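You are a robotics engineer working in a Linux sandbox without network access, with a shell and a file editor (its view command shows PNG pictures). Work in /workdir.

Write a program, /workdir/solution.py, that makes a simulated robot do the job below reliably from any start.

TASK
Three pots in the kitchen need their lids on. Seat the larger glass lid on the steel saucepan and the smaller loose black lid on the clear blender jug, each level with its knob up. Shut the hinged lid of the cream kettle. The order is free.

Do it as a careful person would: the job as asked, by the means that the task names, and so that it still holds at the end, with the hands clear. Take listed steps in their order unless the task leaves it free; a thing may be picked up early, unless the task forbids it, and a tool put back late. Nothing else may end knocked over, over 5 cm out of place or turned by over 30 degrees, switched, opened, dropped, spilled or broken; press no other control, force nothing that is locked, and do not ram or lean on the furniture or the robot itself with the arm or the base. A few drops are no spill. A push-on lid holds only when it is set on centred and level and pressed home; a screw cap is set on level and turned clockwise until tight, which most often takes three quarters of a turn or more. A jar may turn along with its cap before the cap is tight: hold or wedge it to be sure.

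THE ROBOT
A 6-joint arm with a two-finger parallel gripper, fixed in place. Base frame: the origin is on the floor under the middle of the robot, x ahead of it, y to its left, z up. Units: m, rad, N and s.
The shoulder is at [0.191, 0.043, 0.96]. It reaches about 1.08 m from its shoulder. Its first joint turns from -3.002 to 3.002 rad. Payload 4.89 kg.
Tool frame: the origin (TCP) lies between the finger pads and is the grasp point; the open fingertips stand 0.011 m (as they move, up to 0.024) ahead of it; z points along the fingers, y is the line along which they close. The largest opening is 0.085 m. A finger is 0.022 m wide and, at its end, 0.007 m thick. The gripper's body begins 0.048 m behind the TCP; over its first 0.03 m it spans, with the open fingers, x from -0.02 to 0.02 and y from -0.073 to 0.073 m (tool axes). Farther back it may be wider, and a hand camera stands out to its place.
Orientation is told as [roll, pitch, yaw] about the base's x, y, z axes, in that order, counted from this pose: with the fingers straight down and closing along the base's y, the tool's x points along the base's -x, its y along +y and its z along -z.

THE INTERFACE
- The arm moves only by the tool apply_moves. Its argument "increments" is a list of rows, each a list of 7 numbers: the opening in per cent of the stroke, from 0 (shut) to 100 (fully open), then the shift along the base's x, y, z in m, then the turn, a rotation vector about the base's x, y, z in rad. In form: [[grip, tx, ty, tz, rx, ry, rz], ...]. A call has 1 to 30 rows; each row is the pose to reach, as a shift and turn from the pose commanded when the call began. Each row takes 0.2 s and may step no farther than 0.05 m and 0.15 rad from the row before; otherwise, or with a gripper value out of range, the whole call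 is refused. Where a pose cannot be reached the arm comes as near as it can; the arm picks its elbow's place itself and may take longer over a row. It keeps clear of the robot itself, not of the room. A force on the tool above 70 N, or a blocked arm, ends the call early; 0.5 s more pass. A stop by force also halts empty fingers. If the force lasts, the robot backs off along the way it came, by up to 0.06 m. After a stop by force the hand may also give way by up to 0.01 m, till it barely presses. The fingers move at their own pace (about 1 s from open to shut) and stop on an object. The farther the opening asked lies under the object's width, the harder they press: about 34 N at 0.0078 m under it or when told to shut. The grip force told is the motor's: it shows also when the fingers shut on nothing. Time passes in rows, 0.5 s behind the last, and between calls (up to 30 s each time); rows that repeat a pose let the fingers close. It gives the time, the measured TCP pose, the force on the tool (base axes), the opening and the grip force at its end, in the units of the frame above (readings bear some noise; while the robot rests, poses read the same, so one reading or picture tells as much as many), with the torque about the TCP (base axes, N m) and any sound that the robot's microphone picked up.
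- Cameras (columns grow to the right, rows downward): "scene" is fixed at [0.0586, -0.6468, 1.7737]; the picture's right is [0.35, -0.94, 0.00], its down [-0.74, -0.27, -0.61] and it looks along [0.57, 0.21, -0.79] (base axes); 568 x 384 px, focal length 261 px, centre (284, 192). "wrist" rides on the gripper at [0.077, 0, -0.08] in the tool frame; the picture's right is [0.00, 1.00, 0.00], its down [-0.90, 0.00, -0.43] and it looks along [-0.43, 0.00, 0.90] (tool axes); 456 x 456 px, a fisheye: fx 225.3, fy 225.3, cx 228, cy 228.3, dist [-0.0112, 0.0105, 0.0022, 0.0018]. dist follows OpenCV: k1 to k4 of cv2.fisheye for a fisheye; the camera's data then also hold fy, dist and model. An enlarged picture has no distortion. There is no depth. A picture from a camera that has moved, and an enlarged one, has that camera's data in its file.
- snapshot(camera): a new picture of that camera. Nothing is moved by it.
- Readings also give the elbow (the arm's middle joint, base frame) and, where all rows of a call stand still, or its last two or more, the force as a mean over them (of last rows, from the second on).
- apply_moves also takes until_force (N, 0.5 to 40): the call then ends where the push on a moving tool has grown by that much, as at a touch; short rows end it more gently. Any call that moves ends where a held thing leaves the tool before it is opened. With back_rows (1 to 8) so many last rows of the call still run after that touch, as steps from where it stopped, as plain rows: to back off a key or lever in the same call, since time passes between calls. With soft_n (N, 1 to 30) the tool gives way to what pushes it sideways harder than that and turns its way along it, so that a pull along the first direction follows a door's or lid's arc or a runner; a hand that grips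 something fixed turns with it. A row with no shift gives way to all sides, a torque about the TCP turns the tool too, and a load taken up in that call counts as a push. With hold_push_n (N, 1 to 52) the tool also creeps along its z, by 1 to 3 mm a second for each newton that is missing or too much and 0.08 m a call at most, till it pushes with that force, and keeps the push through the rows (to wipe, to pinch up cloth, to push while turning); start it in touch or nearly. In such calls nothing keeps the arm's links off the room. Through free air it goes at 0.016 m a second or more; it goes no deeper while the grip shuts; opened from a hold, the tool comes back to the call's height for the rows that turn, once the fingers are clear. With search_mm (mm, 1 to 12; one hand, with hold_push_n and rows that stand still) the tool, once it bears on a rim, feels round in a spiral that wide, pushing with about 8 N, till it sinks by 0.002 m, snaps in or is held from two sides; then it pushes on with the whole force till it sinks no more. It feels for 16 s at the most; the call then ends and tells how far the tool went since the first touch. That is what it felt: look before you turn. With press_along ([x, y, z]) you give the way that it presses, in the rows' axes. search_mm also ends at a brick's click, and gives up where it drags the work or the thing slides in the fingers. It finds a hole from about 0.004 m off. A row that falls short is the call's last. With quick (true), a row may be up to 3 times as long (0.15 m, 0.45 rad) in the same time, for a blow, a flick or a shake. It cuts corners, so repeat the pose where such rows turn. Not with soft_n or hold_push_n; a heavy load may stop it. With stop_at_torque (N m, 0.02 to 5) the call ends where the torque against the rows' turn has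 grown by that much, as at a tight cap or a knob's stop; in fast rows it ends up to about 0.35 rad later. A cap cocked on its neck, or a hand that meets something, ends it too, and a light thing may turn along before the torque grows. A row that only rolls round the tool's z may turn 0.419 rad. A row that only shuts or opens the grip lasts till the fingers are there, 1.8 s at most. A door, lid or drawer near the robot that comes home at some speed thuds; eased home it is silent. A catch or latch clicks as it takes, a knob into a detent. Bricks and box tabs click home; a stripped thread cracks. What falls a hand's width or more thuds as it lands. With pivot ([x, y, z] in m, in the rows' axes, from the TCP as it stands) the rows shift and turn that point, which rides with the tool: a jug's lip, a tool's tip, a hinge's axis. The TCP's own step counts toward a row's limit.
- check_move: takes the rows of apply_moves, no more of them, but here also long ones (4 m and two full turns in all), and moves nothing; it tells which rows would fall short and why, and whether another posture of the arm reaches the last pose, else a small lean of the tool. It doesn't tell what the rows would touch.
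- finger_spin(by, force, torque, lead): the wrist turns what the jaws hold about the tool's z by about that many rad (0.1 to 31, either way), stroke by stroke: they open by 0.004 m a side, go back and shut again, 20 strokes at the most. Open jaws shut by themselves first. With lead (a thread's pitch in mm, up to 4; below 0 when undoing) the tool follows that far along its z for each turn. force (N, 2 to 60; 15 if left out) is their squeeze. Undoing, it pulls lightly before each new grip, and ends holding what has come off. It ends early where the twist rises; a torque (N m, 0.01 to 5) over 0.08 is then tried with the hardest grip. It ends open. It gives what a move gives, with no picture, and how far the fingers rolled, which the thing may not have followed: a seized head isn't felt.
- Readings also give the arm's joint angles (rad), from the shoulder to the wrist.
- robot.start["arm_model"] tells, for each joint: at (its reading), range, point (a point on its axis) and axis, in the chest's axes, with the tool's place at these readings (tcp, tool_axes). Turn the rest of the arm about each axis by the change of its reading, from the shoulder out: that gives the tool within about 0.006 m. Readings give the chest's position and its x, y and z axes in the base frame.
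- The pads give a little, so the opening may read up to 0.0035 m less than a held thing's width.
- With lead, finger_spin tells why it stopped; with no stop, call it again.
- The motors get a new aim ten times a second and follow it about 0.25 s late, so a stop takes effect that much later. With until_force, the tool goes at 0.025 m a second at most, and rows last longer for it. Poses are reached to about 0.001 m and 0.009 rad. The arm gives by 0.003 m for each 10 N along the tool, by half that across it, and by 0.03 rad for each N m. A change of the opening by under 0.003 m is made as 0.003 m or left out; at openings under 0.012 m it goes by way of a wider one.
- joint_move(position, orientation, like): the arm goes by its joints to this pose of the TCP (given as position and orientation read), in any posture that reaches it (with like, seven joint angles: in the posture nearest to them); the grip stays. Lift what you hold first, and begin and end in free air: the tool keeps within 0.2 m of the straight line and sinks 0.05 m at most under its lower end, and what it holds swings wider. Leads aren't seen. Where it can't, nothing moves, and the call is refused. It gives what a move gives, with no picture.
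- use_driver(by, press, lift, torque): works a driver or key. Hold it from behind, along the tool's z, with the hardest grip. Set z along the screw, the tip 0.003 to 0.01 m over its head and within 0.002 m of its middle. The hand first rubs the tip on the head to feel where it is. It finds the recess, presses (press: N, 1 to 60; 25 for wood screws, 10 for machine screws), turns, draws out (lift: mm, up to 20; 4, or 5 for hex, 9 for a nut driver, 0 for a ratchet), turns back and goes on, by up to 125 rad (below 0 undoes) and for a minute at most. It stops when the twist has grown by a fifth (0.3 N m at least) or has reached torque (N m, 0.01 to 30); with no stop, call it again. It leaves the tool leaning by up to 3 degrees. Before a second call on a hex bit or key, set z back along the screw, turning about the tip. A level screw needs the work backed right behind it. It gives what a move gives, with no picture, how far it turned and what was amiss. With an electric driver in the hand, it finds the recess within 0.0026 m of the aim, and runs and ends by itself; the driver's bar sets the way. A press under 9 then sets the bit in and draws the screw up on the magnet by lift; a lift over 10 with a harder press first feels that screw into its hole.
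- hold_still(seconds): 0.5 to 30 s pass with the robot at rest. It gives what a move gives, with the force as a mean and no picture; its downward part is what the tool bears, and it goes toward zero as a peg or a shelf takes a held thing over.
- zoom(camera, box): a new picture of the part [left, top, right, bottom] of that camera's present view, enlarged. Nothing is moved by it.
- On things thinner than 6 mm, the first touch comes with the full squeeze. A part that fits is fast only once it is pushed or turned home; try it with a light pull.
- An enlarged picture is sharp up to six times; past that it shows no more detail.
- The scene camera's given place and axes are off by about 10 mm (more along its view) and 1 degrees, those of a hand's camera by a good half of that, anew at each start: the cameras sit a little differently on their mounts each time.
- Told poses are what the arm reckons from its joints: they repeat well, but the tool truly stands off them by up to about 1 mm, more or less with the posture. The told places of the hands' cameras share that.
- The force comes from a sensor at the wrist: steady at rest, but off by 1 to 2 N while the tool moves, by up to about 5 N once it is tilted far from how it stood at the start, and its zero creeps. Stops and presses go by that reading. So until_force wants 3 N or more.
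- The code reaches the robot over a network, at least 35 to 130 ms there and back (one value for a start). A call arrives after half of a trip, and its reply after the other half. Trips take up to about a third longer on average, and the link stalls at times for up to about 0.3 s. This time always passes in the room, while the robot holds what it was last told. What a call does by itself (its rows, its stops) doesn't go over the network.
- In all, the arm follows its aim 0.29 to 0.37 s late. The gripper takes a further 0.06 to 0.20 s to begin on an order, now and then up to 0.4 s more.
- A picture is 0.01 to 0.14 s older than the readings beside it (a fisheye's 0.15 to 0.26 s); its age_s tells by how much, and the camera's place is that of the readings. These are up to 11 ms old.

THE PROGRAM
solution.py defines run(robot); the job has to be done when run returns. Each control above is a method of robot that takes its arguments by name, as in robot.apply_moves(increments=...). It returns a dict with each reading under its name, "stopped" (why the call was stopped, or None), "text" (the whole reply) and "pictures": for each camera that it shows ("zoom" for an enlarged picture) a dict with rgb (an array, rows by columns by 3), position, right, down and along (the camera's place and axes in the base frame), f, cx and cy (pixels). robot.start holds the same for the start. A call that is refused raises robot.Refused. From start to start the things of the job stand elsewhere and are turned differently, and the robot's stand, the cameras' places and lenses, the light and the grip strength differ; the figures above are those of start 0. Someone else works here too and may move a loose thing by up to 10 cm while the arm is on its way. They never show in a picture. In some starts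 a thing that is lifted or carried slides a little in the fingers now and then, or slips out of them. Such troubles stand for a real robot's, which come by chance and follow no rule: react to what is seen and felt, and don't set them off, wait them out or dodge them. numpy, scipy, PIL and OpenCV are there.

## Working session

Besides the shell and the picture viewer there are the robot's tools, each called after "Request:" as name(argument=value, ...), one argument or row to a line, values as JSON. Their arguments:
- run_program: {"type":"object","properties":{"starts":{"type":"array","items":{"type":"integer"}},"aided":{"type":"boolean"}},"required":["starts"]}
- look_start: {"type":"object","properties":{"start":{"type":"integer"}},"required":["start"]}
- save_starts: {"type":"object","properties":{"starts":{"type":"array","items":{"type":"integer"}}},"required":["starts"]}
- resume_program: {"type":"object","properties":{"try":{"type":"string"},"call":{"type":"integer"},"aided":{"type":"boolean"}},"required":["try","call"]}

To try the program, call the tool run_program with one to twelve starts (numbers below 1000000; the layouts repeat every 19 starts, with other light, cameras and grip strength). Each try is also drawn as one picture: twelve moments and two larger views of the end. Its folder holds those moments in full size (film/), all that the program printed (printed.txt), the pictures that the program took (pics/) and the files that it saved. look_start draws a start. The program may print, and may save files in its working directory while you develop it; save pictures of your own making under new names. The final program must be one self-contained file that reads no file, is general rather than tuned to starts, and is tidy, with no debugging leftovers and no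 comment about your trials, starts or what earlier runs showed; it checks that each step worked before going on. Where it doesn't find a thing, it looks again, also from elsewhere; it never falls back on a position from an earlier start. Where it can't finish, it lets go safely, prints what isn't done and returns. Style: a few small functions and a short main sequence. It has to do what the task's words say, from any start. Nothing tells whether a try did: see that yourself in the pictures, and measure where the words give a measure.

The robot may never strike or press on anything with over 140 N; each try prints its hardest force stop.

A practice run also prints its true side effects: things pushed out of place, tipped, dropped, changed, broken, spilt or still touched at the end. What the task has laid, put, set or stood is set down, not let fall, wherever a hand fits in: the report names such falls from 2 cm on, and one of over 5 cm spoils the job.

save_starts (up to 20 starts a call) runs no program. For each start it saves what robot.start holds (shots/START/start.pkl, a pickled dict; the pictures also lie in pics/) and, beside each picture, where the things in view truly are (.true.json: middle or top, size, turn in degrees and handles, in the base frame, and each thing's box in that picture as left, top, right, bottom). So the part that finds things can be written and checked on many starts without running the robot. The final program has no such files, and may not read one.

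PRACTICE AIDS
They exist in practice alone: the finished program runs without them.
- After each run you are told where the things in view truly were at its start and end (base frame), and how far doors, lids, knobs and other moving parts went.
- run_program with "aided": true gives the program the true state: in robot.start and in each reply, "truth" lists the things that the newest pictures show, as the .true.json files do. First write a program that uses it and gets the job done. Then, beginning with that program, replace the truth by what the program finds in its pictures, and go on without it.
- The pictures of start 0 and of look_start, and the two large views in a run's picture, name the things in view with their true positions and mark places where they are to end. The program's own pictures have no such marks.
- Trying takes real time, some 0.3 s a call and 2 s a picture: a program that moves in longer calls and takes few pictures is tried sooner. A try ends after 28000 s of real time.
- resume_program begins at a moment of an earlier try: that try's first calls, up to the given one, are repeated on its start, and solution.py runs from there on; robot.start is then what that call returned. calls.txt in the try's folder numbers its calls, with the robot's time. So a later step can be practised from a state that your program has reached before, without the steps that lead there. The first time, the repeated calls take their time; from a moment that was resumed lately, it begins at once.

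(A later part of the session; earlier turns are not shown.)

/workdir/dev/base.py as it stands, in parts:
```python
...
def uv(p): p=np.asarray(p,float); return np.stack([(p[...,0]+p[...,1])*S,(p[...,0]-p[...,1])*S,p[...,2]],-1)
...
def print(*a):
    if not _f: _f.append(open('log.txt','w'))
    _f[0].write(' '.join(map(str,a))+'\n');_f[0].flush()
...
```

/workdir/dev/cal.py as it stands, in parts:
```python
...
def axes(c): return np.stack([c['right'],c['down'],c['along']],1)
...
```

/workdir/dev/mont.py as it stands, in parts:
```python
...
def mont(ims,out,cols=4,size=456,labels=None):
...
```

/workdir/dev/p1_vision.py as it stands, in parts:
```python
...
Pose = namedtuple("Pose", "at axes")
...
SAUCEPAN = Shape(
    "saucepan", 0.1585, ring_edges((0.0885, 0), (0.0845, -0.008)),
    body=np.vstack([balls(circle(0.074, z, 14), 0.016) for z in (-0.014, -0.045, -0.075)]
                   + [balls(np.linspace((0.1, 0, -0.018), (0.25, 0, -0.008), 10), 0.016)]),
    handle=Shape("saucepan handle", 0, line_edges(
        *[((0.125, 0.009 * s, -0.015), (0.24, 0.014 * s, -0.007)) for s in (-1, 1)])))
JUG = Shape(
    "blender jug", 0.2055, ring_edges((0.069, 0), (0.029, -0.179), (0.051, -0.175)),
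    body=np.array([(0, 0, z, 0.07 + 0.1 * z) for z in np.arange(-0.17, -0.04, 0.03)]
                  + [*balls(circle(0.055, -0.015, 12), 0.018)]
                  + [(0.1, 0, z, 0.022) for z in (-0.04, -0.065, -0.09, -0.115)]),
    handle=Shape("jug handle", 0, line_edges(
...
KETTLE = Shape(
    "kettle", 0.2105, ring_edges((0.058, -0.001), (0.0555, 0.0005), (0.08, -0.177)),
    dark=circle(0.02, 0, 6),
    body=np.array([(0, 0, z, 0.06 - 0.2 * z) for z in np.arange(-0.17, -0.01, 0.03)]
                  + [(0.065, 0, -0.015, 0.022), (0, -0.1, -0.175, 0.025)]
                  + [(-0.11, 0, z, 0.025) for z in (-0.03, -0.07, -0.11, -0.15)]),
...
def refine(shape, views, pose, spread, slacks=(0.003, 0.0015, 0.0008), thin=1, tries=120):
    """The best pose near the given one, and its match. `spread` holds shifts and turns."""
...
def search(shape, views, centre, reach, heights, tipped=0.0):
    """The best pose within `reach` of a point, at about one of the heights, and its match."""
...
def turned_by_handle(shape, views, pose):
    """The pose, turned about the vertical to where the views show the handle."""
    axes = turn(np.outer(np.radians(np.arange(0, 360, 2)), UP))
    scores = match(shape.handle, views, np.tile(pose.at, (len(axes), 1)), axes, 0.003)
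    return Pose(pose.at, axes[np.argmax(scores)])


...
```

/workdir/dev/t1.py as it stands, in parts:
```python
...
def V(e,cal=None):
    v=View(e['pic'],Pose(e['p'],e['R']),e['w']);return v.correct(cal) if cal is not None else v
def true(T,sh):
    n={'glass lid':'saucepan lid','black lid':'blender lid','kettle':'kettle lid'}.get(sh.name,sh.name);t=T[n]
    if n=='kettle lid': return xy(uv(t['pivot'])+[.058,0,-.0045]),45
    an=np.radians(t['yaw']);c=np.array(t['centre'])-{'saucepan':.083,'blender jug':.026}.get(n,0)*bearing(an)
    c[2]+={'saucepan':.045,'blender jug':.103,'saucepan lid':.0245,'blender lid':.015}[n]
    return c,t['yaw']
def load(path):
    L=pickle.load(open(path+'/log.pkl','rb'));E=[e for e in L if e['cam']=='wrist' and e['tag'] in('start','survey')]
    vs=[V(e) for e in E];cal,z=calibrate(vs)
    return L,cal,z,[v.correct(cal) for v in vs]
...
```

```bash
cd /workdir; ls; ls dev runs; cat dev/p1_vision.py
```

```text
dev
pics
runs
shots
solution.py
start0
dev:
base.py
cal.py
dir.py
e1.py
e2.py
e3.py
e4.py
e5.py
heat.py
lib.py
mont.py
p1_vision.py
plane.py
t1.py
vis.py

runs:
002_start0
003_start5
004_start5
005_start0
005_start2
005_start3
005_start6
005_start7
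005_start9
006_start2
"""Put the lids on the saucepan and the blender jug, and shut the kettle.

The hand camera is calibrated from a short survey. Every thing is then found by
matching its outline to the edges in the pictures, and is looked at again before
and after each step. Lengths are in metres, angles in radians.
"""
from collections import namedtuple
from dataclasses import dataclass, field
from itertools import combinations, product

import cv2
import numpy as np
from scipy.ndimage import maximum_filter
from scipy.optimize import least_squares
from scipy.spatial.distance import cdist
from scipy.spatial.transform import Rotation

UP = np.array([0.0, 0.0, 1.0])
TOOL_DOWN = np.diag([-1.0, 1.0, -1.0])
STROKE = 0.085
RNG = np.random.default_rng(0)

Pose = namedtuple("Pose", "at axes")


class Setback(Exception):
    """A step did not go as it should."""


# ------------------------------------------------------------------ geometry

def length(v):
    return np.linalg.norm(v, axis=-1)


def unit(v):
    return v / (length(v)[..., None] + 1e-12)


def flat(v):
    return v * [1.0, 1.0, 0.0]


def bearing(angle):
    return np.array([np.cos(angle), np.sin(angle), 0.0])


def turn(rotvec):
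    return Rotation.from_rotvec(rotvec).as_matrix()


def turn_onto(a, b):
    """The smallest rotation that takes direction a to direction b."""
    return turn(unit(np.cross(a, b)) * np.arccos(np.clip(a @ b, -1, 1)))


def tilt(pose):
    return np.arccos(np.clip(pose.axes[2, 2], -1, 1))


def placed(points, pose):
    return pose.at + np.asarray(points) @ pose.axes.T


def leaning(heading, lean):
    """Tool axes that point down and towards `heading`, with the camera behind."""
    return turn(UP * heading) @ turn([0, -lean, 0]) @ TOOL_DOWN


def circle(radius, z, count=None):
    count = count or max(16, int(radius * 800))
    return np.array([radius * bearing(a) + z * UP for a in np.arange(count) * 2 * np.pi / count])


def ring_edges(*rings):
    """Points and directions along level circles, each given as (radius, z)."""
    points = np.vstack([circle(*ring) for ring in rings])
    return np.hstack([points, unit(np.cross(UP, points))])


def line_edges(*lines):
    """Points and directions along straight lines, each given as (start, end)."""
    return np.array([[*point, *unit(np.subtract(end, start))]
                     for start, end in lines for point in np.linspace(start, end, 14)])


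def balls(points, radius):
    return np.array([[*point, radius] for point in points])


def placed_balls(body, pose):
    return np.c_[placed(body[:, :3], pose), body[:, 3]]


def fingertip(opening):
    """How far the fingertips stand ahead of the TCP: they swing forward as they shut."""
    return np.sqrt(0.0572 ** 2 - (opening / 2 - 0.005) ** 2) - 0.0322


def gripper_body(opening):
    side = [(opening / 2 + 0.005, 0.010, 0.014), (opening / 2 + 0.008, -0.008, 0.015),
            (opening / 2 + 0.012, -0.028, 0.020), (opening / 4 + 0.030, -0.055, 0.026)]
    return np.array([(0, sign * y, z, r) for y, z, r in side for sign in (-1, 1)]
                    + [(0, 0, -0.075, 0.036)])


WRIST_BODY = np.array([(0, 0, z, 0.044) for z in (-0.12, -0.16, -0.20, -0.24)]
                      + [(0.077, 0, -0.085, 0.026), (0.052, 0, -0.11, 0.02)])


# -------------------------------------------------------------------- shapes

@dataclass
class Shape:
    """What a thing looks like. Its origin is its knob, or the middle of its rim."""
    name: str
    height: float                   # of the origin over the counter
    edges: np.ndarray               # outline points with their directions
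    dark: np.ndarray = field(default_factory=lambda: np.zeros((0, 3)))
    body: np.ndarray = None         # balls that enclose it
    handle: "Shape" = None          # the parts that tell which way it is turned
    sure: float = 0.3               # the least match that counts as found


@dataclass
class Lid(Shape):
    pot: Shape = None
    knob_width: float = 0.0
    seat: float = 0.0               # of the origin over the pot's rim, when seated
    cover: tuple = ()               # outlines of what it hides from the camera
    leans: tuple = ()               # of the tool when it takes the knob, best first
    top: float = 0.0                # of its top face beside the knob, from the origin


SAUCEPAN = Shape(
    "saucepan", 0.1585, ring_edges((0.0885, 0), (0.0845, -0.008)),
    body=np.vstack([balls(circle(0.074, z, 14), 0.016) for z in (-0.014, -0.045, -0.075)]
                   + [balls(np.linspace((0.1, 0, -0.018), (0.25, 0, -0.008), 10), 0.016)]),
    handle=Shape("saucepan handle", 0, line_edges(
        *[((0.125, 0.009 * s, -0.015), (0.24, 0.014 * s, -0.007)) for s in (-1, 1)])))

JUG = Shape(
    "blender jug", 0.2055, ring_edges((0.069, 0), (0.029, -0.179), (0.051, -0.175)),
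    body=np.array([(0, 0, z, 0.07 + 0.1 * z) for z in np.arange(-0.17, -0.04, 0.03)]
                  + [*balls(circle(0.055, -0.015, 12), 0.018)]
                  + [(0.1, 0, z, 0.022) for z in (-0.04, -0.065, -0.09, -0.115)]),
    handle=Shape("jug handle", 0, line_edges(
        *[((x, 0, -0.04), (x, 0, -0.11)) for x in (0.104, 0.12)]),
        dark=np.array([(0.09, 0, -0.028), (0.09, 0, -0.125)]
                      + [(0.112, 0, z) for z in (-0.045, -0.065, -0.085, -0.105)])))

KETTLE = Shape(
    "kettle", 0.2105, ring_edges((0.058, -0.001), (0.0555, 0.0005), (0.08, -0.177)),
    dark=circle(0.02, 0, 6),
    body=np.array([(0, 0, z, 0.06 - 0.2 * z) for z in np.arange(-0.17, -0.01, 0.03)]
                  + [(0.065, 0, -0.015, 0.022), (0, -0.1, -0.175, 0.025)]
                  + [(-0.11, 0, z, 0.025) for z in (-0.03, -0.07, -0.11, -0.15)]),
    handle=Shape("kettle handle", 0, line_edges(
        *[((x, 0, -0.045), (x, 0, -0.135)) for x in (-0.131, -0.111)]),
        dark=np.array([(-0.085, 0, -0.016), (-0.095, 0, -0.152)]
                      + [(-0.121, 0, z) for z in (-0.05, -0.075, -0.1, -0.125)])))
KETTLE_HINGE = np.array([-0.058, 0, 0.0045])
KETTLE_KNOB = np.array([0.0744, 0, 0.024])      # its top, from the hinge, with the lid shut

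GLASS_LID = Lid(
    "glass lid", 0.0535,
    ring_edges((0.09, -0.0445), (0.0815, -0.038), (0.0805, -0.0455), (0.0205, 0)),
    dark=circle(0.01, 0, 6),
    body=np.vstack([balls(circle(0.08, -0.044, 20), 0.011), [(0, 0, -0.018, 0.026)]]),
    pot=SAUCEPAN, knob_width=0.042, seat=0.046, top=-0.021, leans=(0.52, 0.65),
    cover=(circle(0.091, -0.0445), circle(0.078, -0.042)))

BLACK_LID = Lid(
    "black lid", 0.0345, ring_edges((0.0738, -0.014), (0.025, 0)),
    dark=np.vstack([circle(0.015, 0.002, 4), circle(0.055, -0.01, 12)]),
    body=np.vstack([balls(circle(0.059, -0.021, 16), 0.016), [(0, 0, -0.015, 0.026)]]),
    pot=JUG, knob_width=0.053, seat=0.022, top=-0.0105, leans=(0.3, 0.44, 0.56),
    cover=(circle(0.075, -0.016),))


# ------------------------------------------------------------------ pictures

class View:
    """One picture, with where it was taken from and maps of its edges and dark areas."""
    SCALE = 2

    def __init__(self, picture, tool=None, opening=STROKE):
        self.picture, self.tool, self.opening = picture, tool, opening
        self.at = np.array(picture["position"], float)
        self.axes = np.array([picture[k] for k in ("right", "down", "along")], float).T
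        self.fisheye = picture.get("model") == "fisheye"
        self.hidden, self.layers, self.blurred = [], None, {}

    def correct(self, mount_error):
        """Allow for the way the camera truly sits on the hand."""
        self.at = self.at + self.axes @ mount_error[3:]
        self.axes = self.axes @ turn(mount_error[:3])
        return self

    def hide(self, outlines):
        """Ignore the area that these outlines enclose."""
        self.hidden, self.layers, self.blurred = outlines, None, {}
        return self

    def bend(self, angle):
        k, square = [float(k) for k in self.picture["dist"]], angle * angle
        return 1 + square * (k[0] + square * (k[1] + square * (k[2] + square * k[3])))

    def project(self, points):
        """Pixel columns and rows of points, counted from the first pixel's middle."""
        x, y, z = np.moveaxis((points - self.at).astype("f") @ self.axes.astype("f"), -1, 0)
        if self.fisheye:
            off_axis = np.hypot(x, y) + 1e-9
            angle = np.arctan2(off_axis, z)
            gain = angle * self.bend(angle) / off_axis
        else:
            gain = 1 / np.maximum(z, 1e-3)
        f, cx, cy = (float(self.picture[k]) for k in ("f", "cx", "cy"))
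        return np.stack([cx - 0.5 + f * gain * x, cy - 0.5 + f * gain * y], -1)

    def map_pixels(self, points):
        return (self.project(points) + 0.5) * self.SCALE - 0.5

    def rays(self, pixels):
        """Directions of fisheye pixels, in the camera's axes."""
        off = (pixels + 0.5 - [self.picture["cx"], self.picture["cy"]]) / self.picture["f"]
        angle = length(off)
        for _ in range(8):
            angle = length(off) / self.bend(angle)
        return np.c_[unit(off) * np.sin(angle)[:, None], np.cos(angle)]

    def free_area(self):
        """Where the picture shows the room rather than the hand or the lens's border."""
        free = np.zeros(np.array(self.picture["rgb"].shape[:2]) * self.SCALE, np.uint8)
        rim = self.at + circle(np.sin(1.05), np.cos(1.05), 60) @ self.axes.T
        cv2.fillPoly(free, [np.int32(self.map_pixels(rim))], 1)
        for *centre, radius in placed_balls(gripper_body(self.opening), self.tool):
            facing = Pose(np.array(centre), turn_onto(UP, unit(centre - self.at)))
            cv2.fillPoly(free, [np.int32(self.map_pixels(placed(circle(radius, 0), facing)))], 0)
        if self.hidden:
            cv2.fillPoly(free, [np.int32(self.map_pixels(line)) for line in self.hidden], 0)
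        return cv2.erode(free, np.ones((7, 7)), borderValue=0).astype("f")

    def make_layers(self):
        """Thin edges (as cosine and sine of twice their direction), darkness, free area."""
        rgb = cv2.resize(self.picture["rgb"], None, fx=self.SCALE, fy=self.SCALE,
                         interpolation=cv2.INTER_CUBIC)
        lab = cv2.GaussianBlur(cv2.cvtColor(rgb.astype("f") / 255, cv2.COLOR_RGB2Lab), (0, 0), 1.2)
        gx, gy = cv2.Sobel(lab, -1, 1, 0), cv2.Sobel(lab, -1, 0, 1)
        cos2, sin2 = (gx * gx - gy * gy).sum(2), 2 * (gx * gy).sum(2)
        power, across = np.hypot(cos2, sin2) + 1e-6, np.arctan2(sin2, cos2) / 2
        rows, columns = np.indices(power.shape, dtype="f")
        dx, dy, free = np.cos(across), np.sin(across), self.free_area()
        crest = ((power >= cv2.remap(power, columns + dx, rows + dy, cv2.INTER_LINEAR))
                 & (power > cv2.remap(power, columns - dx, rows - dy, cv2.INTER_LINEAR)))
        grain = 6 * np.median(power[free > 0])
        weight = crest * free / (power + grain) / np.maximum(abs(dx), abs(dy))
        dark = np.tanh((0.55 * np.percentile(lab[free > 0, 0], 85) - lab[..., 0]) / 8)
        return np.dstack([-cos2 * weight, -sin2 * weight, dark * free, free]).astype("f")

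    def maps(self, slack):
        """The layers, with the edges spread out by `slack` radians."""
        sigma = 2 ** (round(2 * np.log2(max(1, slack * self.picture["f"] * self.SCALE))) / 2)
        if self.layers is None:
            self.layers = self.make_layers()
        if sigma not in self.blurred:
            edges = cv2.GaussianBlur(self.layers[..., :2].copy(), (0, 0), sigma) * float(2.5 * sigma)
            edges *= self.layers[..., 3:] / np.maximum(1, length(edges))[..., None]
            self.blurred[sigma] = np.dstack([edges, self.layers[..., 2:]])
        return self.blurred[sigma]

    def evidence(self, points, directions, dark_points, slack):
        """For each pose: edge support, edge points seen, darkness, dark points seen."""
        maps = self.maps(slack / np.median(length(points[:, 0] - self.at)))
        pixels = self.map_pixels(points)
        dx, dy = np.moveaxis(unit(self.map_pixels(points + 1e-3 * directions) - pixels), -1, 0)
        seen = cv2.remap(maps, pixels, None, cv2.INTER_LINEAR)
        support = seen[..., 0] * (dx * dx - dy * dy) + seen[..., 1] * 2 * dx * dy
        sums = np.zeros((4, len(points)))
        sums[:2] = support.sum(1), seen[..., 3].sum(1)
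        if dark_points.size:
            tone = cv2.remap(maps, self.map_pixels(dark_points), None, cv2.INTER_LINEAR)
            sums[2:] = tone[..., 2:].sum(1).T
        return sums


def match(shape, views, at, axes, slack, thin=1):
    """How well the shape fits the views at each of many poses, from about 0 to 1."""
    back, edges = np.swapaxes(axes, -1, -2), shape.edges[::thin]
    points, dark_points = at[:, None] + edges[:, :3] @ back, at[:, None] + shape.dark @ back
    support, seen, dark, dark_seen = sum(
        view.evidence(points, edges[:, 3:] @ back, dark_points, slack) for view in views)
    darkness = dark / (dark_seen + 0.01) if len(shape.dark) else 1
    return support / (seen + 0.1 * len(edges) * len(views)) - 0.15 * (1 - darkness)


def refine(shape, views, pose, spread, slacks=(0.003, 0.0015, 0.0008), thin=1, tries=120):
    """The best pose near the given one, and its match. `spread` holds shifts and turns."""
    mean, scatter = np.zeros(6), np.diag(np.square(spread))
    for slack in np.repeat(slacks, 4):
        steps = RNG.multivariate_normal(mean, scatter, tries, method="eigh")
        steps[0] = mean
        scores = match(shape, views, pose.at + steps[:, :3], turn(steps[:, 3:]) @ pose.axes, slack, thin)
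        best = steps[np.argsort(scores)[-tries // 8:]]
        scatter = 0.15 * scatter + 0.85 * (best - mean).T @ (best - mean) / len(best)
        mean = best.mean(0)
    pose = Pose(pose.at + mean[:3], turn(mean[3:]) @ pose.axes)
    return pose, match(shape, views, pose.at[None], pose.axes[None], 0.0015)[0]


def search(shape, views, centre, reach, heights, tipped=0.0):
    """The best pose within `reach` of a point, at about one of the heights, and its match."""
    steps = np.arange(-reach, reach + 1e-6, 0.012)
    guesses = []
    for z in heights:
        grid = np.array([(centre[0] + x, centre[1] + y, z) for x, y in product(steps, steps)])
        scores = match(shape, views, grid, np.eye(3)[None], 0.007, thin=3)
        peaks = scores == maximum_filter(scores.reshape(len(steps), -1), 5).ravel()
        guesses += zip(scores[peaks], grid[peaks])
    guesses.sort(key=lambda guess: -guess[0])
    spread = np.array([0.007, 0.007, 0.008 if tipped else 0.003, tipped, tipped, 0])
    fits = [refine(shape, views, Pose(at, np.eye(3)), spread, (0.005, 0.0025), thin=3, tries=64)
            for _, at in guesses[:8]]
    return refine(shape, views, max(fits, key=lambda fit: fit[1])[0], spread / 3)


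def turned_by_handle(shape, views, pose):
    """The pose, turned about the vertical to where the views show the handle."""
    axes = turn(np.outer(np.radians(np.arange(0, 360, 2)), UP))
    scores = match(shape.handle, views, np.tile(pose.at, (len(axes), 1)), axes, 0.003)
    return Pose(pose.at, axes[np.argmax(scores)])


def common_spots(views):
    """Spots seen in two views: the views' numbers and the spot's ray in each."""
    sift, found, pairs = cv2.SIFT_create(contrastThreshold=0.015, enable_precise_upscale=True), [], []
    for view in views:
        grey = cv2.cvtColor(view.picture["rgb"], cv2.COLOR_RGB2GRAY)
        free = view.free_area()[::view.SCALE, ::view.SCALE].astype(np.uint8)
        spots, looks = sift.detectAndCompute(grey, cv2.erode(free, np.ones((9, 9))))
        found.append((view.rays(np.array([spot.pt for spot in spots])), unit(np.sqrt(looks))))
    for i, j in combinations(range(len(views)), 2):
        (rays_i, looks_i), (rays_j, looks_j) = found[i], found[j]
        planes = unit(np.cross(views[j].at - views[i].at, rays_i @ views[i].axes.T))
        unlike = cdist(looks_i, looks_j) + (abs(planes @ views[j].axes @ rays_j.T) > 0.1)
        best, ranked = unlike.argmin(1), np.sort(unlike, 1)
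        good = (ranked[:, 0] < 0.8 * ranked[:, 1]) & (unlike.argmin(0)[best] == np.arange(len(best)))
        pairs += [(i, j, rays_i[k], rays_j[best[k]]) for k in np.flatnonzero(good)]
    return [np.array(column) for column in zip(*pairs)]


def calibrate(views):
    """The camera's mounting error (turn, shift) and the height of the counter."""
    i, j, rays_i, rays_j = common_spots(views)
    told_at, told_axes = np.array([v.at for v in views]), np.array([v.axes for v in views])

    def sight_lines(error):
        at, axes = told_at + told_axes @ error[3:], told_axes @ turn(error[:3])
        return (at[i], at[j] - at[i],
                np.einsum("nij,nj->ni", axes[i], rays_i), np.einsum("nij,nj->ni", axes[j], rays_j))

    def misses(error):
        _, base, a, b = sight_lines(error)
        angles = (np.cross(base, a) * b).sum(1) / np.hypot(*length(np.cross(base, [a, b])))
        return np.r_[angles * views[0].picture["f"], error / 0.015]

    error = np.zeros(6)
    for pixels in (3, 1, 0.4):
        error = least_squares(misses, error, loss="cauchy", f_scale=pixels, x_scale=0.01).x
    start, base, a, b = sight_lines(error)
    ranges = length(np.cross(base, b)) / (length(np.cross(a, b)) + 1e-9)
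    heights = (start[:, 2] + ranges * a[:, 2])[abs(misses(error)[:-6]) < 1]
    heights = heights[heights > 0.5]
    apart = abs(heights - heights[:, None])
    return error, np.median(heights[apart[np.argmax((apart < 0.006).sum(1))] < 0.008])


def wall_heading(views, counter, towards):
    """The heading that faces the wall: the room's axis nearest to the direction `towards`."""
    steps = np.arange(-0.8, 0.8, 0.004)
    x, y = np.meshgrid(towards[0] + steps, towards[1] + steps)
    headings = np.arctan2(towards[1], towards[0]) + np.radians(np.arange(-45, 45, 0.5))
    votes = np.zeros(len(headings))
    for view in views:
        pixels = view.project(np.dstack([x, y, np.full_like(x, counter)]))
        grey = cv2.cvtColor(view.picture["rgb"], cv2.COLOR_RGB2GRAY)
        from_above = cv2.remap(grey, pixels, None, cv2.INTER_LINEAR)
        lines = cv2.createLineSegmentDetector().detect(from_above)[0][:, 0]
        run = lines[:, 2:] - lines[:, :2]
        off = headings[:, None] - np.arctan2(run[:, 1], run[:, 0])
        votes += np.exp(60 * (np.cos(4 * off) - 1)) @ length(run)
    return headings[np.argmax(votes)]
```

```bash
cd /workdir; echo ------; cat dev/base.py; echo ------; cat dev/e4.py; echo -----; cat dev/t1.py; echo ----; cat dev/lib.py
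```

```text
------
import numpy as np, cv2, pickle
from scipy.spatial.transform import Rotation as Rot
np.set_printoptions(precision=4,suppress=True,linewidth=200)
S=np.sqrt(.5)
def uv(p): p=np.asarray(p,float); return np.stack([(p[...,0]+p[...,1])*S,(p[...,0]-p[...,1])*S,p[...,2]],-1)
xy=uv
R0=np.diag([-1.,1,-1])
def ori(yaw,lean=0.):
    return Rot.from_euler('z',yaw,degrees=True).as_matrix()@Rot.from_euler('y',-lean,degrees=True).as_matrix()@R0
def proj(c,P):
    d=np.asarray(P,float)-np.asarray(c['position'])
    x,y,z=d@np.asarray(c['right']),d@np.asarray(c['down']),d@np.asarray(c['along'])
    if c.get('model')=='fisheye':
        r=np.hypot(x,y)+1e-12;t=np.arctan2(r,z);k=c['dist']
        td=t*(1+k[0]*t**2+k[1]*t**4+k[2]*t**6+k[3]*t**8)
        return np.stack([c['cx']+c['f']*td*x/r,c['cy']+c['fy']*td*y/r],-1)
    return np.stack([c['cx']+c['f']*x/z,c['cy']+c['f']*y/z],-1)
class A:
    def __init__(s,robot):
        s.r=robot; s.last=robot.start; s.grip=100; s.log=[]; s.cp,s.cR=s.p,s.R; s.T={}; s.note()
    def note(s,r=None):
        for t in (r or s.last).get('truth',[]):
            o=s.T.get(t['name'])
            if o and t['name'] in('saucepan','blender jug','kettle','bowl') and np.linalg.norm(np.array(o['centre'])-t['centre'])>.004: print('  MOVED',t['name'],uv(o['centre']),uv(t['centre']),t.get('yaw'),'tcp',uv(s.p))
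            s.T[t['name']]=t
    @property
    def p(s): return np.array(s.last['position'])
    @property
    def R(s): return Rot.from_euler('xyz',s.last['orientation']).as_matrix()@R0
    def go(s,p,R=None,grip=None,step=0.04,hold=0,**kw):
        if grip is not None: s.grip=grip
        if R is None: R=s.cR
        d=np.asarray(p)-s.cp; w=Rot.from_matrix(R@s.cR.T).as_rotvec()
        n=max(1,int(np.ceil(max(np.linalg.norm(d)/step,np.linalg.norm(w)/0.14))))
        rows=[[s.grip,*(d*k/n),*(w*k/n)] for k in range(1,n+1)]
        rows+=[rows[-1]]*hold
        s.last=L=s.r.apply_moves(increments=[[float(x) for x in r] for r in rows],**kw)
        s.cp,s.cR=(s.p,R) if L['stopped'] else (np.array(p,float),R)
        s.note()
        print('go',uv(p),'->',uv(s.p),'F',L['wrist_force'],'w',L['gripper_width'],L['finger_force'],(L['stopped'] or '')[:70],L.get('heard',''))
        return L
    def keep(s,tag,cam,p,r):
        s.note(r); s.log.append(dict(tag=tag,cam=cam,pic=p,p=s.p,R=s.R,w=s.last['gripper_width'],T=dict(s.T),seen=[t['name'] for t in r.get('truth',[])])); return p
    def snap(s,tag='',cam='wrist'):
        r=s.r.snapshot(camera=cam); return s.keep(tag,cam,r['pictures'][cam],r)
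    def zoom(s,pic,P,rad,cam='wrist',tag=''):
        c=proj(pic,P); h=pic['f']*rad/np.linalg.norm(np.asarray(P)-pic['position'])
        H,W=pic['rgb'].shape[:2]
        box=[int(max(0,c[0]-h)),int(max(0,c[1]-h)),int(min(W,c[0]+h)),int(min(H,c[1]+h))]
        r=s.r.zoom(camera=cam,box=box); return s.keep(tag,cam+'zoom',r['pictures']['zoom'],r)
    def save(s): pickle.dump(s.log,open('log.pkl','wb'))
    def ctr(s,n,z=None):
        t=s.T[n];an=np.radians(t.get('yaw',0));c=np.array(t['centre'])-{'saucepan':.083,'blender jug':.027}.get(n,0)*np.array([np.cos(an),np.sin(an),0])
        if z: c[2]=z
        return c
    def tell(s,*names):
        for n in names:
            t=s.T[n];print('    ',n,uv(t['centre']),{k:v for k,v in t.items() if k in('tilt','now','yaw')})
_f=[]
def print(*a):
    if not _f: _f.append(open('log.txt','w'))
    _f[0].write(' '.join(map(str,a))+'\n');_f[0].flush()
Z=np.array([0,0,1.]);U=xy([1.,0,0]);V=xy([0,1.,0])
------
def run(robot):
    a=A(robot)
    try: job(a)
    finally: a.save()
def job(a):
    a.keep('start','wrist',a.r.start['pictures']['wrist'],a.r.start)
    a.keep('start','scene',a.r.start['pictures']['scene'],a.r.start)
    for az,r,z,yaw,lean in ((-50,.45,1.27,-5,15),(-40,.48,1.25,-45,30),(-15,.52,1.27,-70,10),(12,.56,1.28,-30,25),(-8,.52,1.27,20,15)):
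        t=np.radians(az);a.go([r*np.cos(t),r*np.sin(t),z],ori(yaw,lean),hold=2);a.snap('survey')
    for nm,pn,top,g,L,gz,seat in (('blender lid','blender jug',1.105,80,25,.948,1.093),('saucepan lid','saucepan',1.058,75,30,.962,1.051)):
        R=ori(-45,L);z=R[:,2];pot=a.ctr(pn,top)
        for du in(.06,-.06):
            a.go(pot+U*du-V*.11+Z*.13,R,grip=g,hold=2);p=a.snap('pot');a.zoom(p,pot,.11,tag='pot')
        a.go(xy([uv(a.p)[0],.42,1.25]),R)
        sh=-V*(.003 if nm=='blender lid' else 0)
        lid=a.ctr(nm,gz)+sh;a.tell(nm)
        a.go(np.r_[(lid-z*.25)[:2],1.22],R);a.snap('lid far');a.tell(nm)
        a.go(lid-z*.12,R,hold=2);a.snap('lid mid');a.tell(nm);lid=a.ctr(nm,gz)+sh
        a.go(lid-z*.04,R,hold=2);a.snap('lid near');a.tell(nm);lid=a.ctr(nm,gz)+sh
        a.go(lid-z*.04,R);a.go(lid,R,until_force=5,step=.01)
        a.go(a.cp,R,grip=0,hold=2);g0=a.cp.copy();a.snap('grasp');a.tell(nm)
        a.go(g0+Z*.04,R,hold=2,step=.02);a.snap('lifted');a.tell(nm)
        h=top+(g0[2]-.9)+.02
        if nm=='blender lid':
            a.go(a.cp-V*.04-U*.05,R,step=.02);a.go(np.r_[a.cp[:2],h],R,step=.03,hold=2)
        else: a.go(np.r_[g0[:2],h],R,hold=2,step=.03)
        a.snap('high');a.tell(nm)
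        if a.last['gripper_width']<.02: print('LOST');a.snap('lost','scene');a.go(a.cp,R,grip=100);a.go(xy([uv(a.p)[0],.42,1.25]),R,hold=2);a.snap('lost');a.tell(nm);continue
        pot=a.ctr(pn,top)
        a.go(np.r_[(pot+(-U*.13 if nm=='blender lid' else -V*.13))[:2],h],R,hold=2,step=.03);a.snap('beside');a.tell(nm,pn)
        if a.last['gripper_width']<.02: print('LOST');a.snap('lost','scene');a.go(a.cp,R,grip=100);a.go(xy([uv(a.p)[0],.42,1.25]),R,hold=2);a.snap('lost');a.tell(nm);continue
        pot=a.ctr(pn,top);off=a.p-a.ctr(nm)
        a.go(np.r_[(pot+off)[:2],h],R,hold=2,step=.03);a.snap('over');a.tell(nm,pn)
        if a.last['gripper_width']<.02: print('LOST');a.snap('lost','scene');a.go(a.cp,R,grip=100);a.go(xy([uv(a.p)[0],.42,1.25]),R,hold=2);a.snap('lost');a.tell(nm);continue
        pot=a.ctr(pn,top);off=a.p-a.ctr(nm)
        an=np.random.rand()*6.28;e=np.random.choice([.003,.005,.007,.009]);err=e*(U*np.cos(an)+V*np.sin(an))
        a.go(np.r_[(pot+off+err)[:2],h],R)
        a.go(a.cp-Z*.06,R,until_force=4,step=.005);a.snap('on');a.tell(nm)
        print('TRY',nm,'err',uv(err),'foot above seat %.4f'%(a.p[2]-(g0[2]-.9)-seat),'F',a.last['wrist_force'],a.last['torque'])
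        a.go(a.cp,R,grip=g,hold=2)
        a.go(a.cp-z*.12,R,hold=2);a.snap('done')
        print('RES',nm,uv(a.ctr(nm)-a.ctr(pn,top)),a.T[nm]['tilt'],'pot moved',uv(a.ctr(pn,top)-pot))
        a.go(xy([uv(a.p)[0],.45,1.25]),R)
    k=uv(a.T['kettle lid']['pivot']);R=ori(-45,35)
    for du in (.14,-.03):
        a.go(xy([k[0]+du,k[1]-.2,1.25]),R,grip=100,hold=2);p=a.snap('kettle');a.zoom(p,xy(k+[.05,0,0]),.15,tag='kettle')
    tip=R[:,2]*.018
    def arc(deg,r=.1,back=.022):
        t=np.radians(deg);return xy(k+[r*np.cos(t)-back*np.sin(t),0,r*np.sin(t)+back*np.cos(t)])-tip
    a.go(arc(105),R,grip=0,hold=2)
    for d in (80,65):
        a.go(arc(d),R,step=.01,hold=2,until_force=15)
    a.go(arc(20),R);a.go(arc(10),R)
    a.go(a.cp-Z*.05,R,step=.004,until_force=40);a.tell('kettle lid')
    a.go(a.cp+Z*.04,R);a.go(xy([k[0]+.05,k[1]-.2,1.25]),R,grip=100,hold=2);p=a.snap('kettle done');a.zoom(p,xy(k+[.05,0,0]),.15,tag='kettle done');a.tell('kettle lid')
-----
from p1_vision import *
import pickle,time,sys
from lib import uv,xy
def V(e,cal=None):
    v=View(e['pic'],Pose(e['p'],e['R']),e['w']);return v.correct(cal) if cal is not None else v
def true(T,sh):
    n={'glass lid':'saucepan lid','black lid':'blender lid','kettle':'kettle lid'}.get(sh.name,sh.name);t=T[n]
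    if n=='kettle lid': return xy(uv(t['pivot'])+[.058,0,-.0045]),45
    an=np.radians(t['yaw']);c=np.array(t['centre'])-{'saucepan':.083,'blender jug':.026}.get(n,0)*bearing(an)
    c[2]+={'saucepan':.045,'blender jug':.103,'saucepan lid':.0245,'blender lid':.015}[n]
    return c,t['yaw']
def load(path):
    L=pickle.load(open(path+'/log.pkl','rb'));E=[e for e in L if e['cam']=='wrist' and e['tag'] in('start','survey')]
    vs=[V(e) for e in E];cal,z=calibrate(vs)
    return L,cal,z,[v.correct(cal) for v in vs]
if __name__=='__main__':
  for st in(0,2,3,6,7,9):
    t=time.time();L,cal,z,vs=load(f'../runs/005_start{st}');T=L[6]['T']
    print(st,'counter',round(z,4),(cal[3:]*1e3).round(1),'heading',np.degrees(wall_heading(vs,z,np.array([.65,-.2,0]))).round(1),round(time.time()-t,1))
    for sh in(GLASS_LID,BLACK_LID,SAUCEPAN,JUG,KETTLE):
        t=time.time();p,s=search(sh,vs,(.6,0),.72,[z+sh.height]);c,yaw=true(T,sh);o=''
        if sh.handle: p=turned_by_handle(sh,vs,p);o='yaw err %.0f'%((np.degrees(np.arctan2(p.axes[1,0],p.axes[0,0]))-yaw+180)%360-180)
        print('   ',sh.name,(uv(p.at-c)*1e3).round(1),round(s,2),o,round(time.time()-t,1))
----
import json,pickle,numpy as np,cv2
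np.set_printoptions(precision=4,suppress=True,linewidth=200)
S=np.sqrt(.5)
def uv(p): p=np.asarray(p,float); return np.stack([(p[...,0]+p[...,1])*S,(p[...,0]-p[...,1])*S,p[...,2]],-1)
def xy(q): q=np.asarray(q,float); return np.stack([(q[...,0]+q[...,1])*S,(q[...,0]-q[...,1])*S,q[...,2]],-1)
def start(i): return pickle.load(open(f'/workdir/shots/{i}/start.pkl','rb'))
def truth(i):
    T={}
    for c in ['scene','wrist']:
        for t in json.load(open(f'/workdir/shots/{i}/pics/000_{c}.true.json'))['things']: T[t['name']]=t
    return T
def proj(c,P):
    d=np.asarray(P,float)-np.asarray(c['position'])
    x,y,z=d@np.asarray(c['right']),d@np.asarray(c['down']),d@np.asarray(c['along'])
    if c.get('model')=='fisheye':
        r=np.hypot(x,y)+1e-12;t=np.arctan2(r,z);k=c['dist']
        td=t*(1+k[0]*t**2+k[1]*t**4+k[2]*t**6+k[3]*t**8)
        return np.stack([c['cx']+c['f']*td*x/r,c['cy']+c['fy']*td*y/r],-1)
    return np.stack([c['cx']+c['f']*x/z,c['cy']+c['f']*y/z],-1)
def ray(c,px):
    x=(px[0]-c['cx'])/c['f'];y=(px[1]-c['cy'])/c.get('fy',c['f'])
    if c.get('model')=='fisheye':
        td=np.hypot(x,y);t=td;k=c['dist']
        for _ in range(10): t=td/(1+k[0]*t**2+k[1]*t**4+k[2]*t**6+k[3]*t**8)
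        d=np.array([np.sin(t)*x/td,np.sin(t)*y/td,np.cos(t)])
    else: d=np.array([x,y,1.])
    d=d[0]*np.asarray(c['right'])+d[1]*np.asarray(c['down'])+d[2]*np.asarray(c['along'])
    return d/np.linalg.norm(d)
def tri(rays):
    A=np.zeros((3,3));b=np.zeros(3)
    for o,d in rays:
        M=np.eye(3)-np.outer(d,d);A+=M;b+=M@o
    p=np.linalg.solve(A,b)
    return p,[round(float(np.linalg.norm(np.cross(p-o,d))),4) for o,d in rays]
```

View /workdir/start0/pics/000_scene.png

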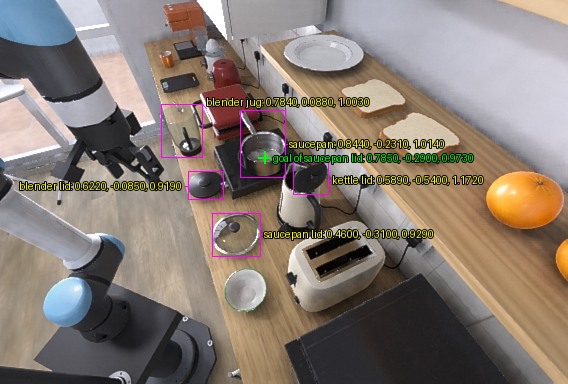

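```bash
cd /workdir/dev; cat > t2.py <<'E'
from t1 import *
for st in (0,2,3,6,7,9):
    L,cal,z,vs=load(f'../runs/005_start{st}')
    print(st,[ (e['tag'],e['cam'][5:]) for e in L][7:] if st==0 else '')
    pots=[e for e in L if e['tag']=='pot']
    for sh,E in((JUG,pots[:4]),(SAUCEPAN,pots[4:])):
        c,yaw=true(E[-1]['T'],sh)
        f=[V(e,cal) for e in E if e['cam']=='wrist']
        t=time.time();p,s=search(sh,f,c+[.02,-.03,0],.13,[z+sh.height])
        print('   ',sh.name,(uv(p.at-c)*1e3).round(1),round(s,2),round(time.time()-t,1),end=' | ')
        for v in f:
            q,s=refine(sh,[v],Pose(np.r_[p.at[:2],z+sh.height],np.eye(3)),[.003,.003,0,0,0,0]);print((uv(q.at-c)*1e3).round(1),round(s,2),end=' ')
        print()
    K=[e for e in L if e['tag']=='kettle' and e['cam']=='wrist'];c,_=true(K[0]['T'],KETTLE)
    p,s=search(KETTLE,[V(e,cal) for e in K],c+[.02,-.03,0],.13,[z+KETTLE.height]);q=turned_by_handle(KETTLE,[V(e,cal) for e in K],p)
    print('    kettle',(uv(p.at-c)*1e3).round(1),round(s,2),np.degrees(np.arctan2(q.axes[1,0],q.axes[0,0])))
E
python t2.py
```

```text
0 [('pot', ''), ('pot', 'zoom'), ('pot', ''), ('pot', 'zoom'), ('lid far', ''), ('lid mid', ''), ('lid near', ''), ('grasp', ''), ('lifted', ''), ('high', ''), ('beside', ''), ('over', ''), ('on', ''), ('done', ''), ('pot', ''), ('pot', 'zoom'), ('pot', ''), ('pot', 'zoom'), ('lid far', ''), ('lid mid', ''), ('lid near', ''), ('grasp', ''), ('lifted', ''), ('high', ''), ('beside', ''), ('over', ''), ('on', ''), ('done', ''), ('kettle', ''), ('kettle', 'zoom'), ('kettle', ''), ('kettle', 'zoom'), ('kettle done', ''), ('kettle done', 'zoom')]
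    blender jug [-0.8 -0.4  0.4] 0.57 1.1 | [-2.9  0.5 -1. ] 0.58 [-1.9  1.8 -1. ] 0.56 
    saucepan [-0.3  0.1  0.1] 0.67 0.9 | [-0.8  0.9 -1. ] 0.67 [ 0.3  0.9 -1. ] 0.67 
    kettle [ 3.   1.2 -0. ] 0.5 42.0
2 
    blender jug [-0.9 -1.  -0.7] 0.61 0.8 | [-0.5 -0.7 -0.5] 0.62 [-1.  -1.2 -0.5] 0.61 
    saucepan [ 0.7  0.  -2.2] 0.7 0.8 | [ 1.3 -2.9 -0.5] 0.66 [-0.2 -3.  -0.5] 0.66 
    kettle [ 4.1 -0.1 -1.7] 0.49 42.0
3 
    blender jug [ 0.9 -1.9  0.5] 0.58 0.8 | [ 0.4 -1.1 -0.5] 0.56 [ 0.8 -0.5 -0.5] 0.59 
    saucepan [ 1.3  0.2 -0.7] 0.7 0.8 | [ 1.1 -0.  -0.5] 0.7 [ 1.5  0.1 -0.5] 0.69 
    kettle [ 4.8 -0.8  0.6] 0.49 42.0
6 
    blender jug [-0.1 -0.7  0.1] 0.53 0.8 | [-0.1  0.5 -1.1] 0.54 [-0.   0.7 -1.1] 0.51 
    saucepan [-1.3 -1.2 -0.4] 0.65 0.8 | [-0.9  0.4 -1.1] 0.64 [-1.  -0.4 -1.1] 0.66 
    kettle [ 3.2  0.3 -0.6] 0.45 42.0
7 
    blender jug [-1.   1.8 -0.6] 0.51 0.9 | [-1.5  1.8 -1.2] 0.5 [-0.9  2.3 -1.2] 0.52 
    saucepan [-0.6  2.  -1.1] 0.64 0.8 | [-1.1  2.2 -1.2] 0.68 [-0.2  2.3 -1.2] 0.6 
    kettle [ 2.5  1.  -0.2] 0.43 42.0
9 
    blender jug [ 1.3 -2.  -0.8] 0.46 0.7 | [ 1.1 -1.4 -1.5] 0.43 [ 1.  -1.6 -1.5] 0.48 
    saucepan [ 1.7 -2.5 -1.8] 0.66 0.7 | [ 2.4 -2.6 -1.5] 0.67 [ 1.2 -3.  -1.5] 0.64 
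    kettle [ 5.6 -1.1 -2.4] 0.43 42.0
```

```bash
cd /workdir/dev; cat mont.py; cat > t3.py <<'E'
from t1 import *
from mont import mont
L,cal,z,vs=load('../runs/005_start3')
E=[e for e in L if e['cam']=='wrist' and e['tag'] in('lid mid','grasp','high','beside','over','done')]
mont([e['pic']['rgb'] for e in E],'/tmp/m.png',4,380,[e['tag'] for e in E])
E
python t3.py
```

```text
import sys,cv2,numpy as np
def mont(ims,out,cols=4,size=456,labels=None):
    o=[]
    for k,im in enumerate(ims):
        s=size/max(im.shape[:2]);im=cv2.resize(im,None,fx=s,fy=s,interpolation=cv2.INTER_AREA if s<1 else cv2.INTER_CUBIC)
        if im.ndim==2: im=cv2.cvtColor(im,cv2.COLOR_GRAY2BGR)
        t=np.zeros((size,size,3),np.uint8);t[:im.shape[0],:im.shape[1]]=im[:size,:size]
        cv2.putText(t,str(labels[k]) if labels else str(k),(3,16),0,0.55,(0,0,255),2);o.append(t)
    while len(o)%cols:o.append(np.zeros_like(o[0]))
    cv2.imwrite(out,np.vstack([np.hstack(o[j:j+cols]) for j in range(0,len(o),cols)]))
if __name__=='__main__':
    f=sys.argv[4:];mont([cv2.imread(x) for x in f],sys.argv[1],int(sys.argv[2]),int(sys.argv[3]),[x.split('/')[-1][:-4] for x in f])
```

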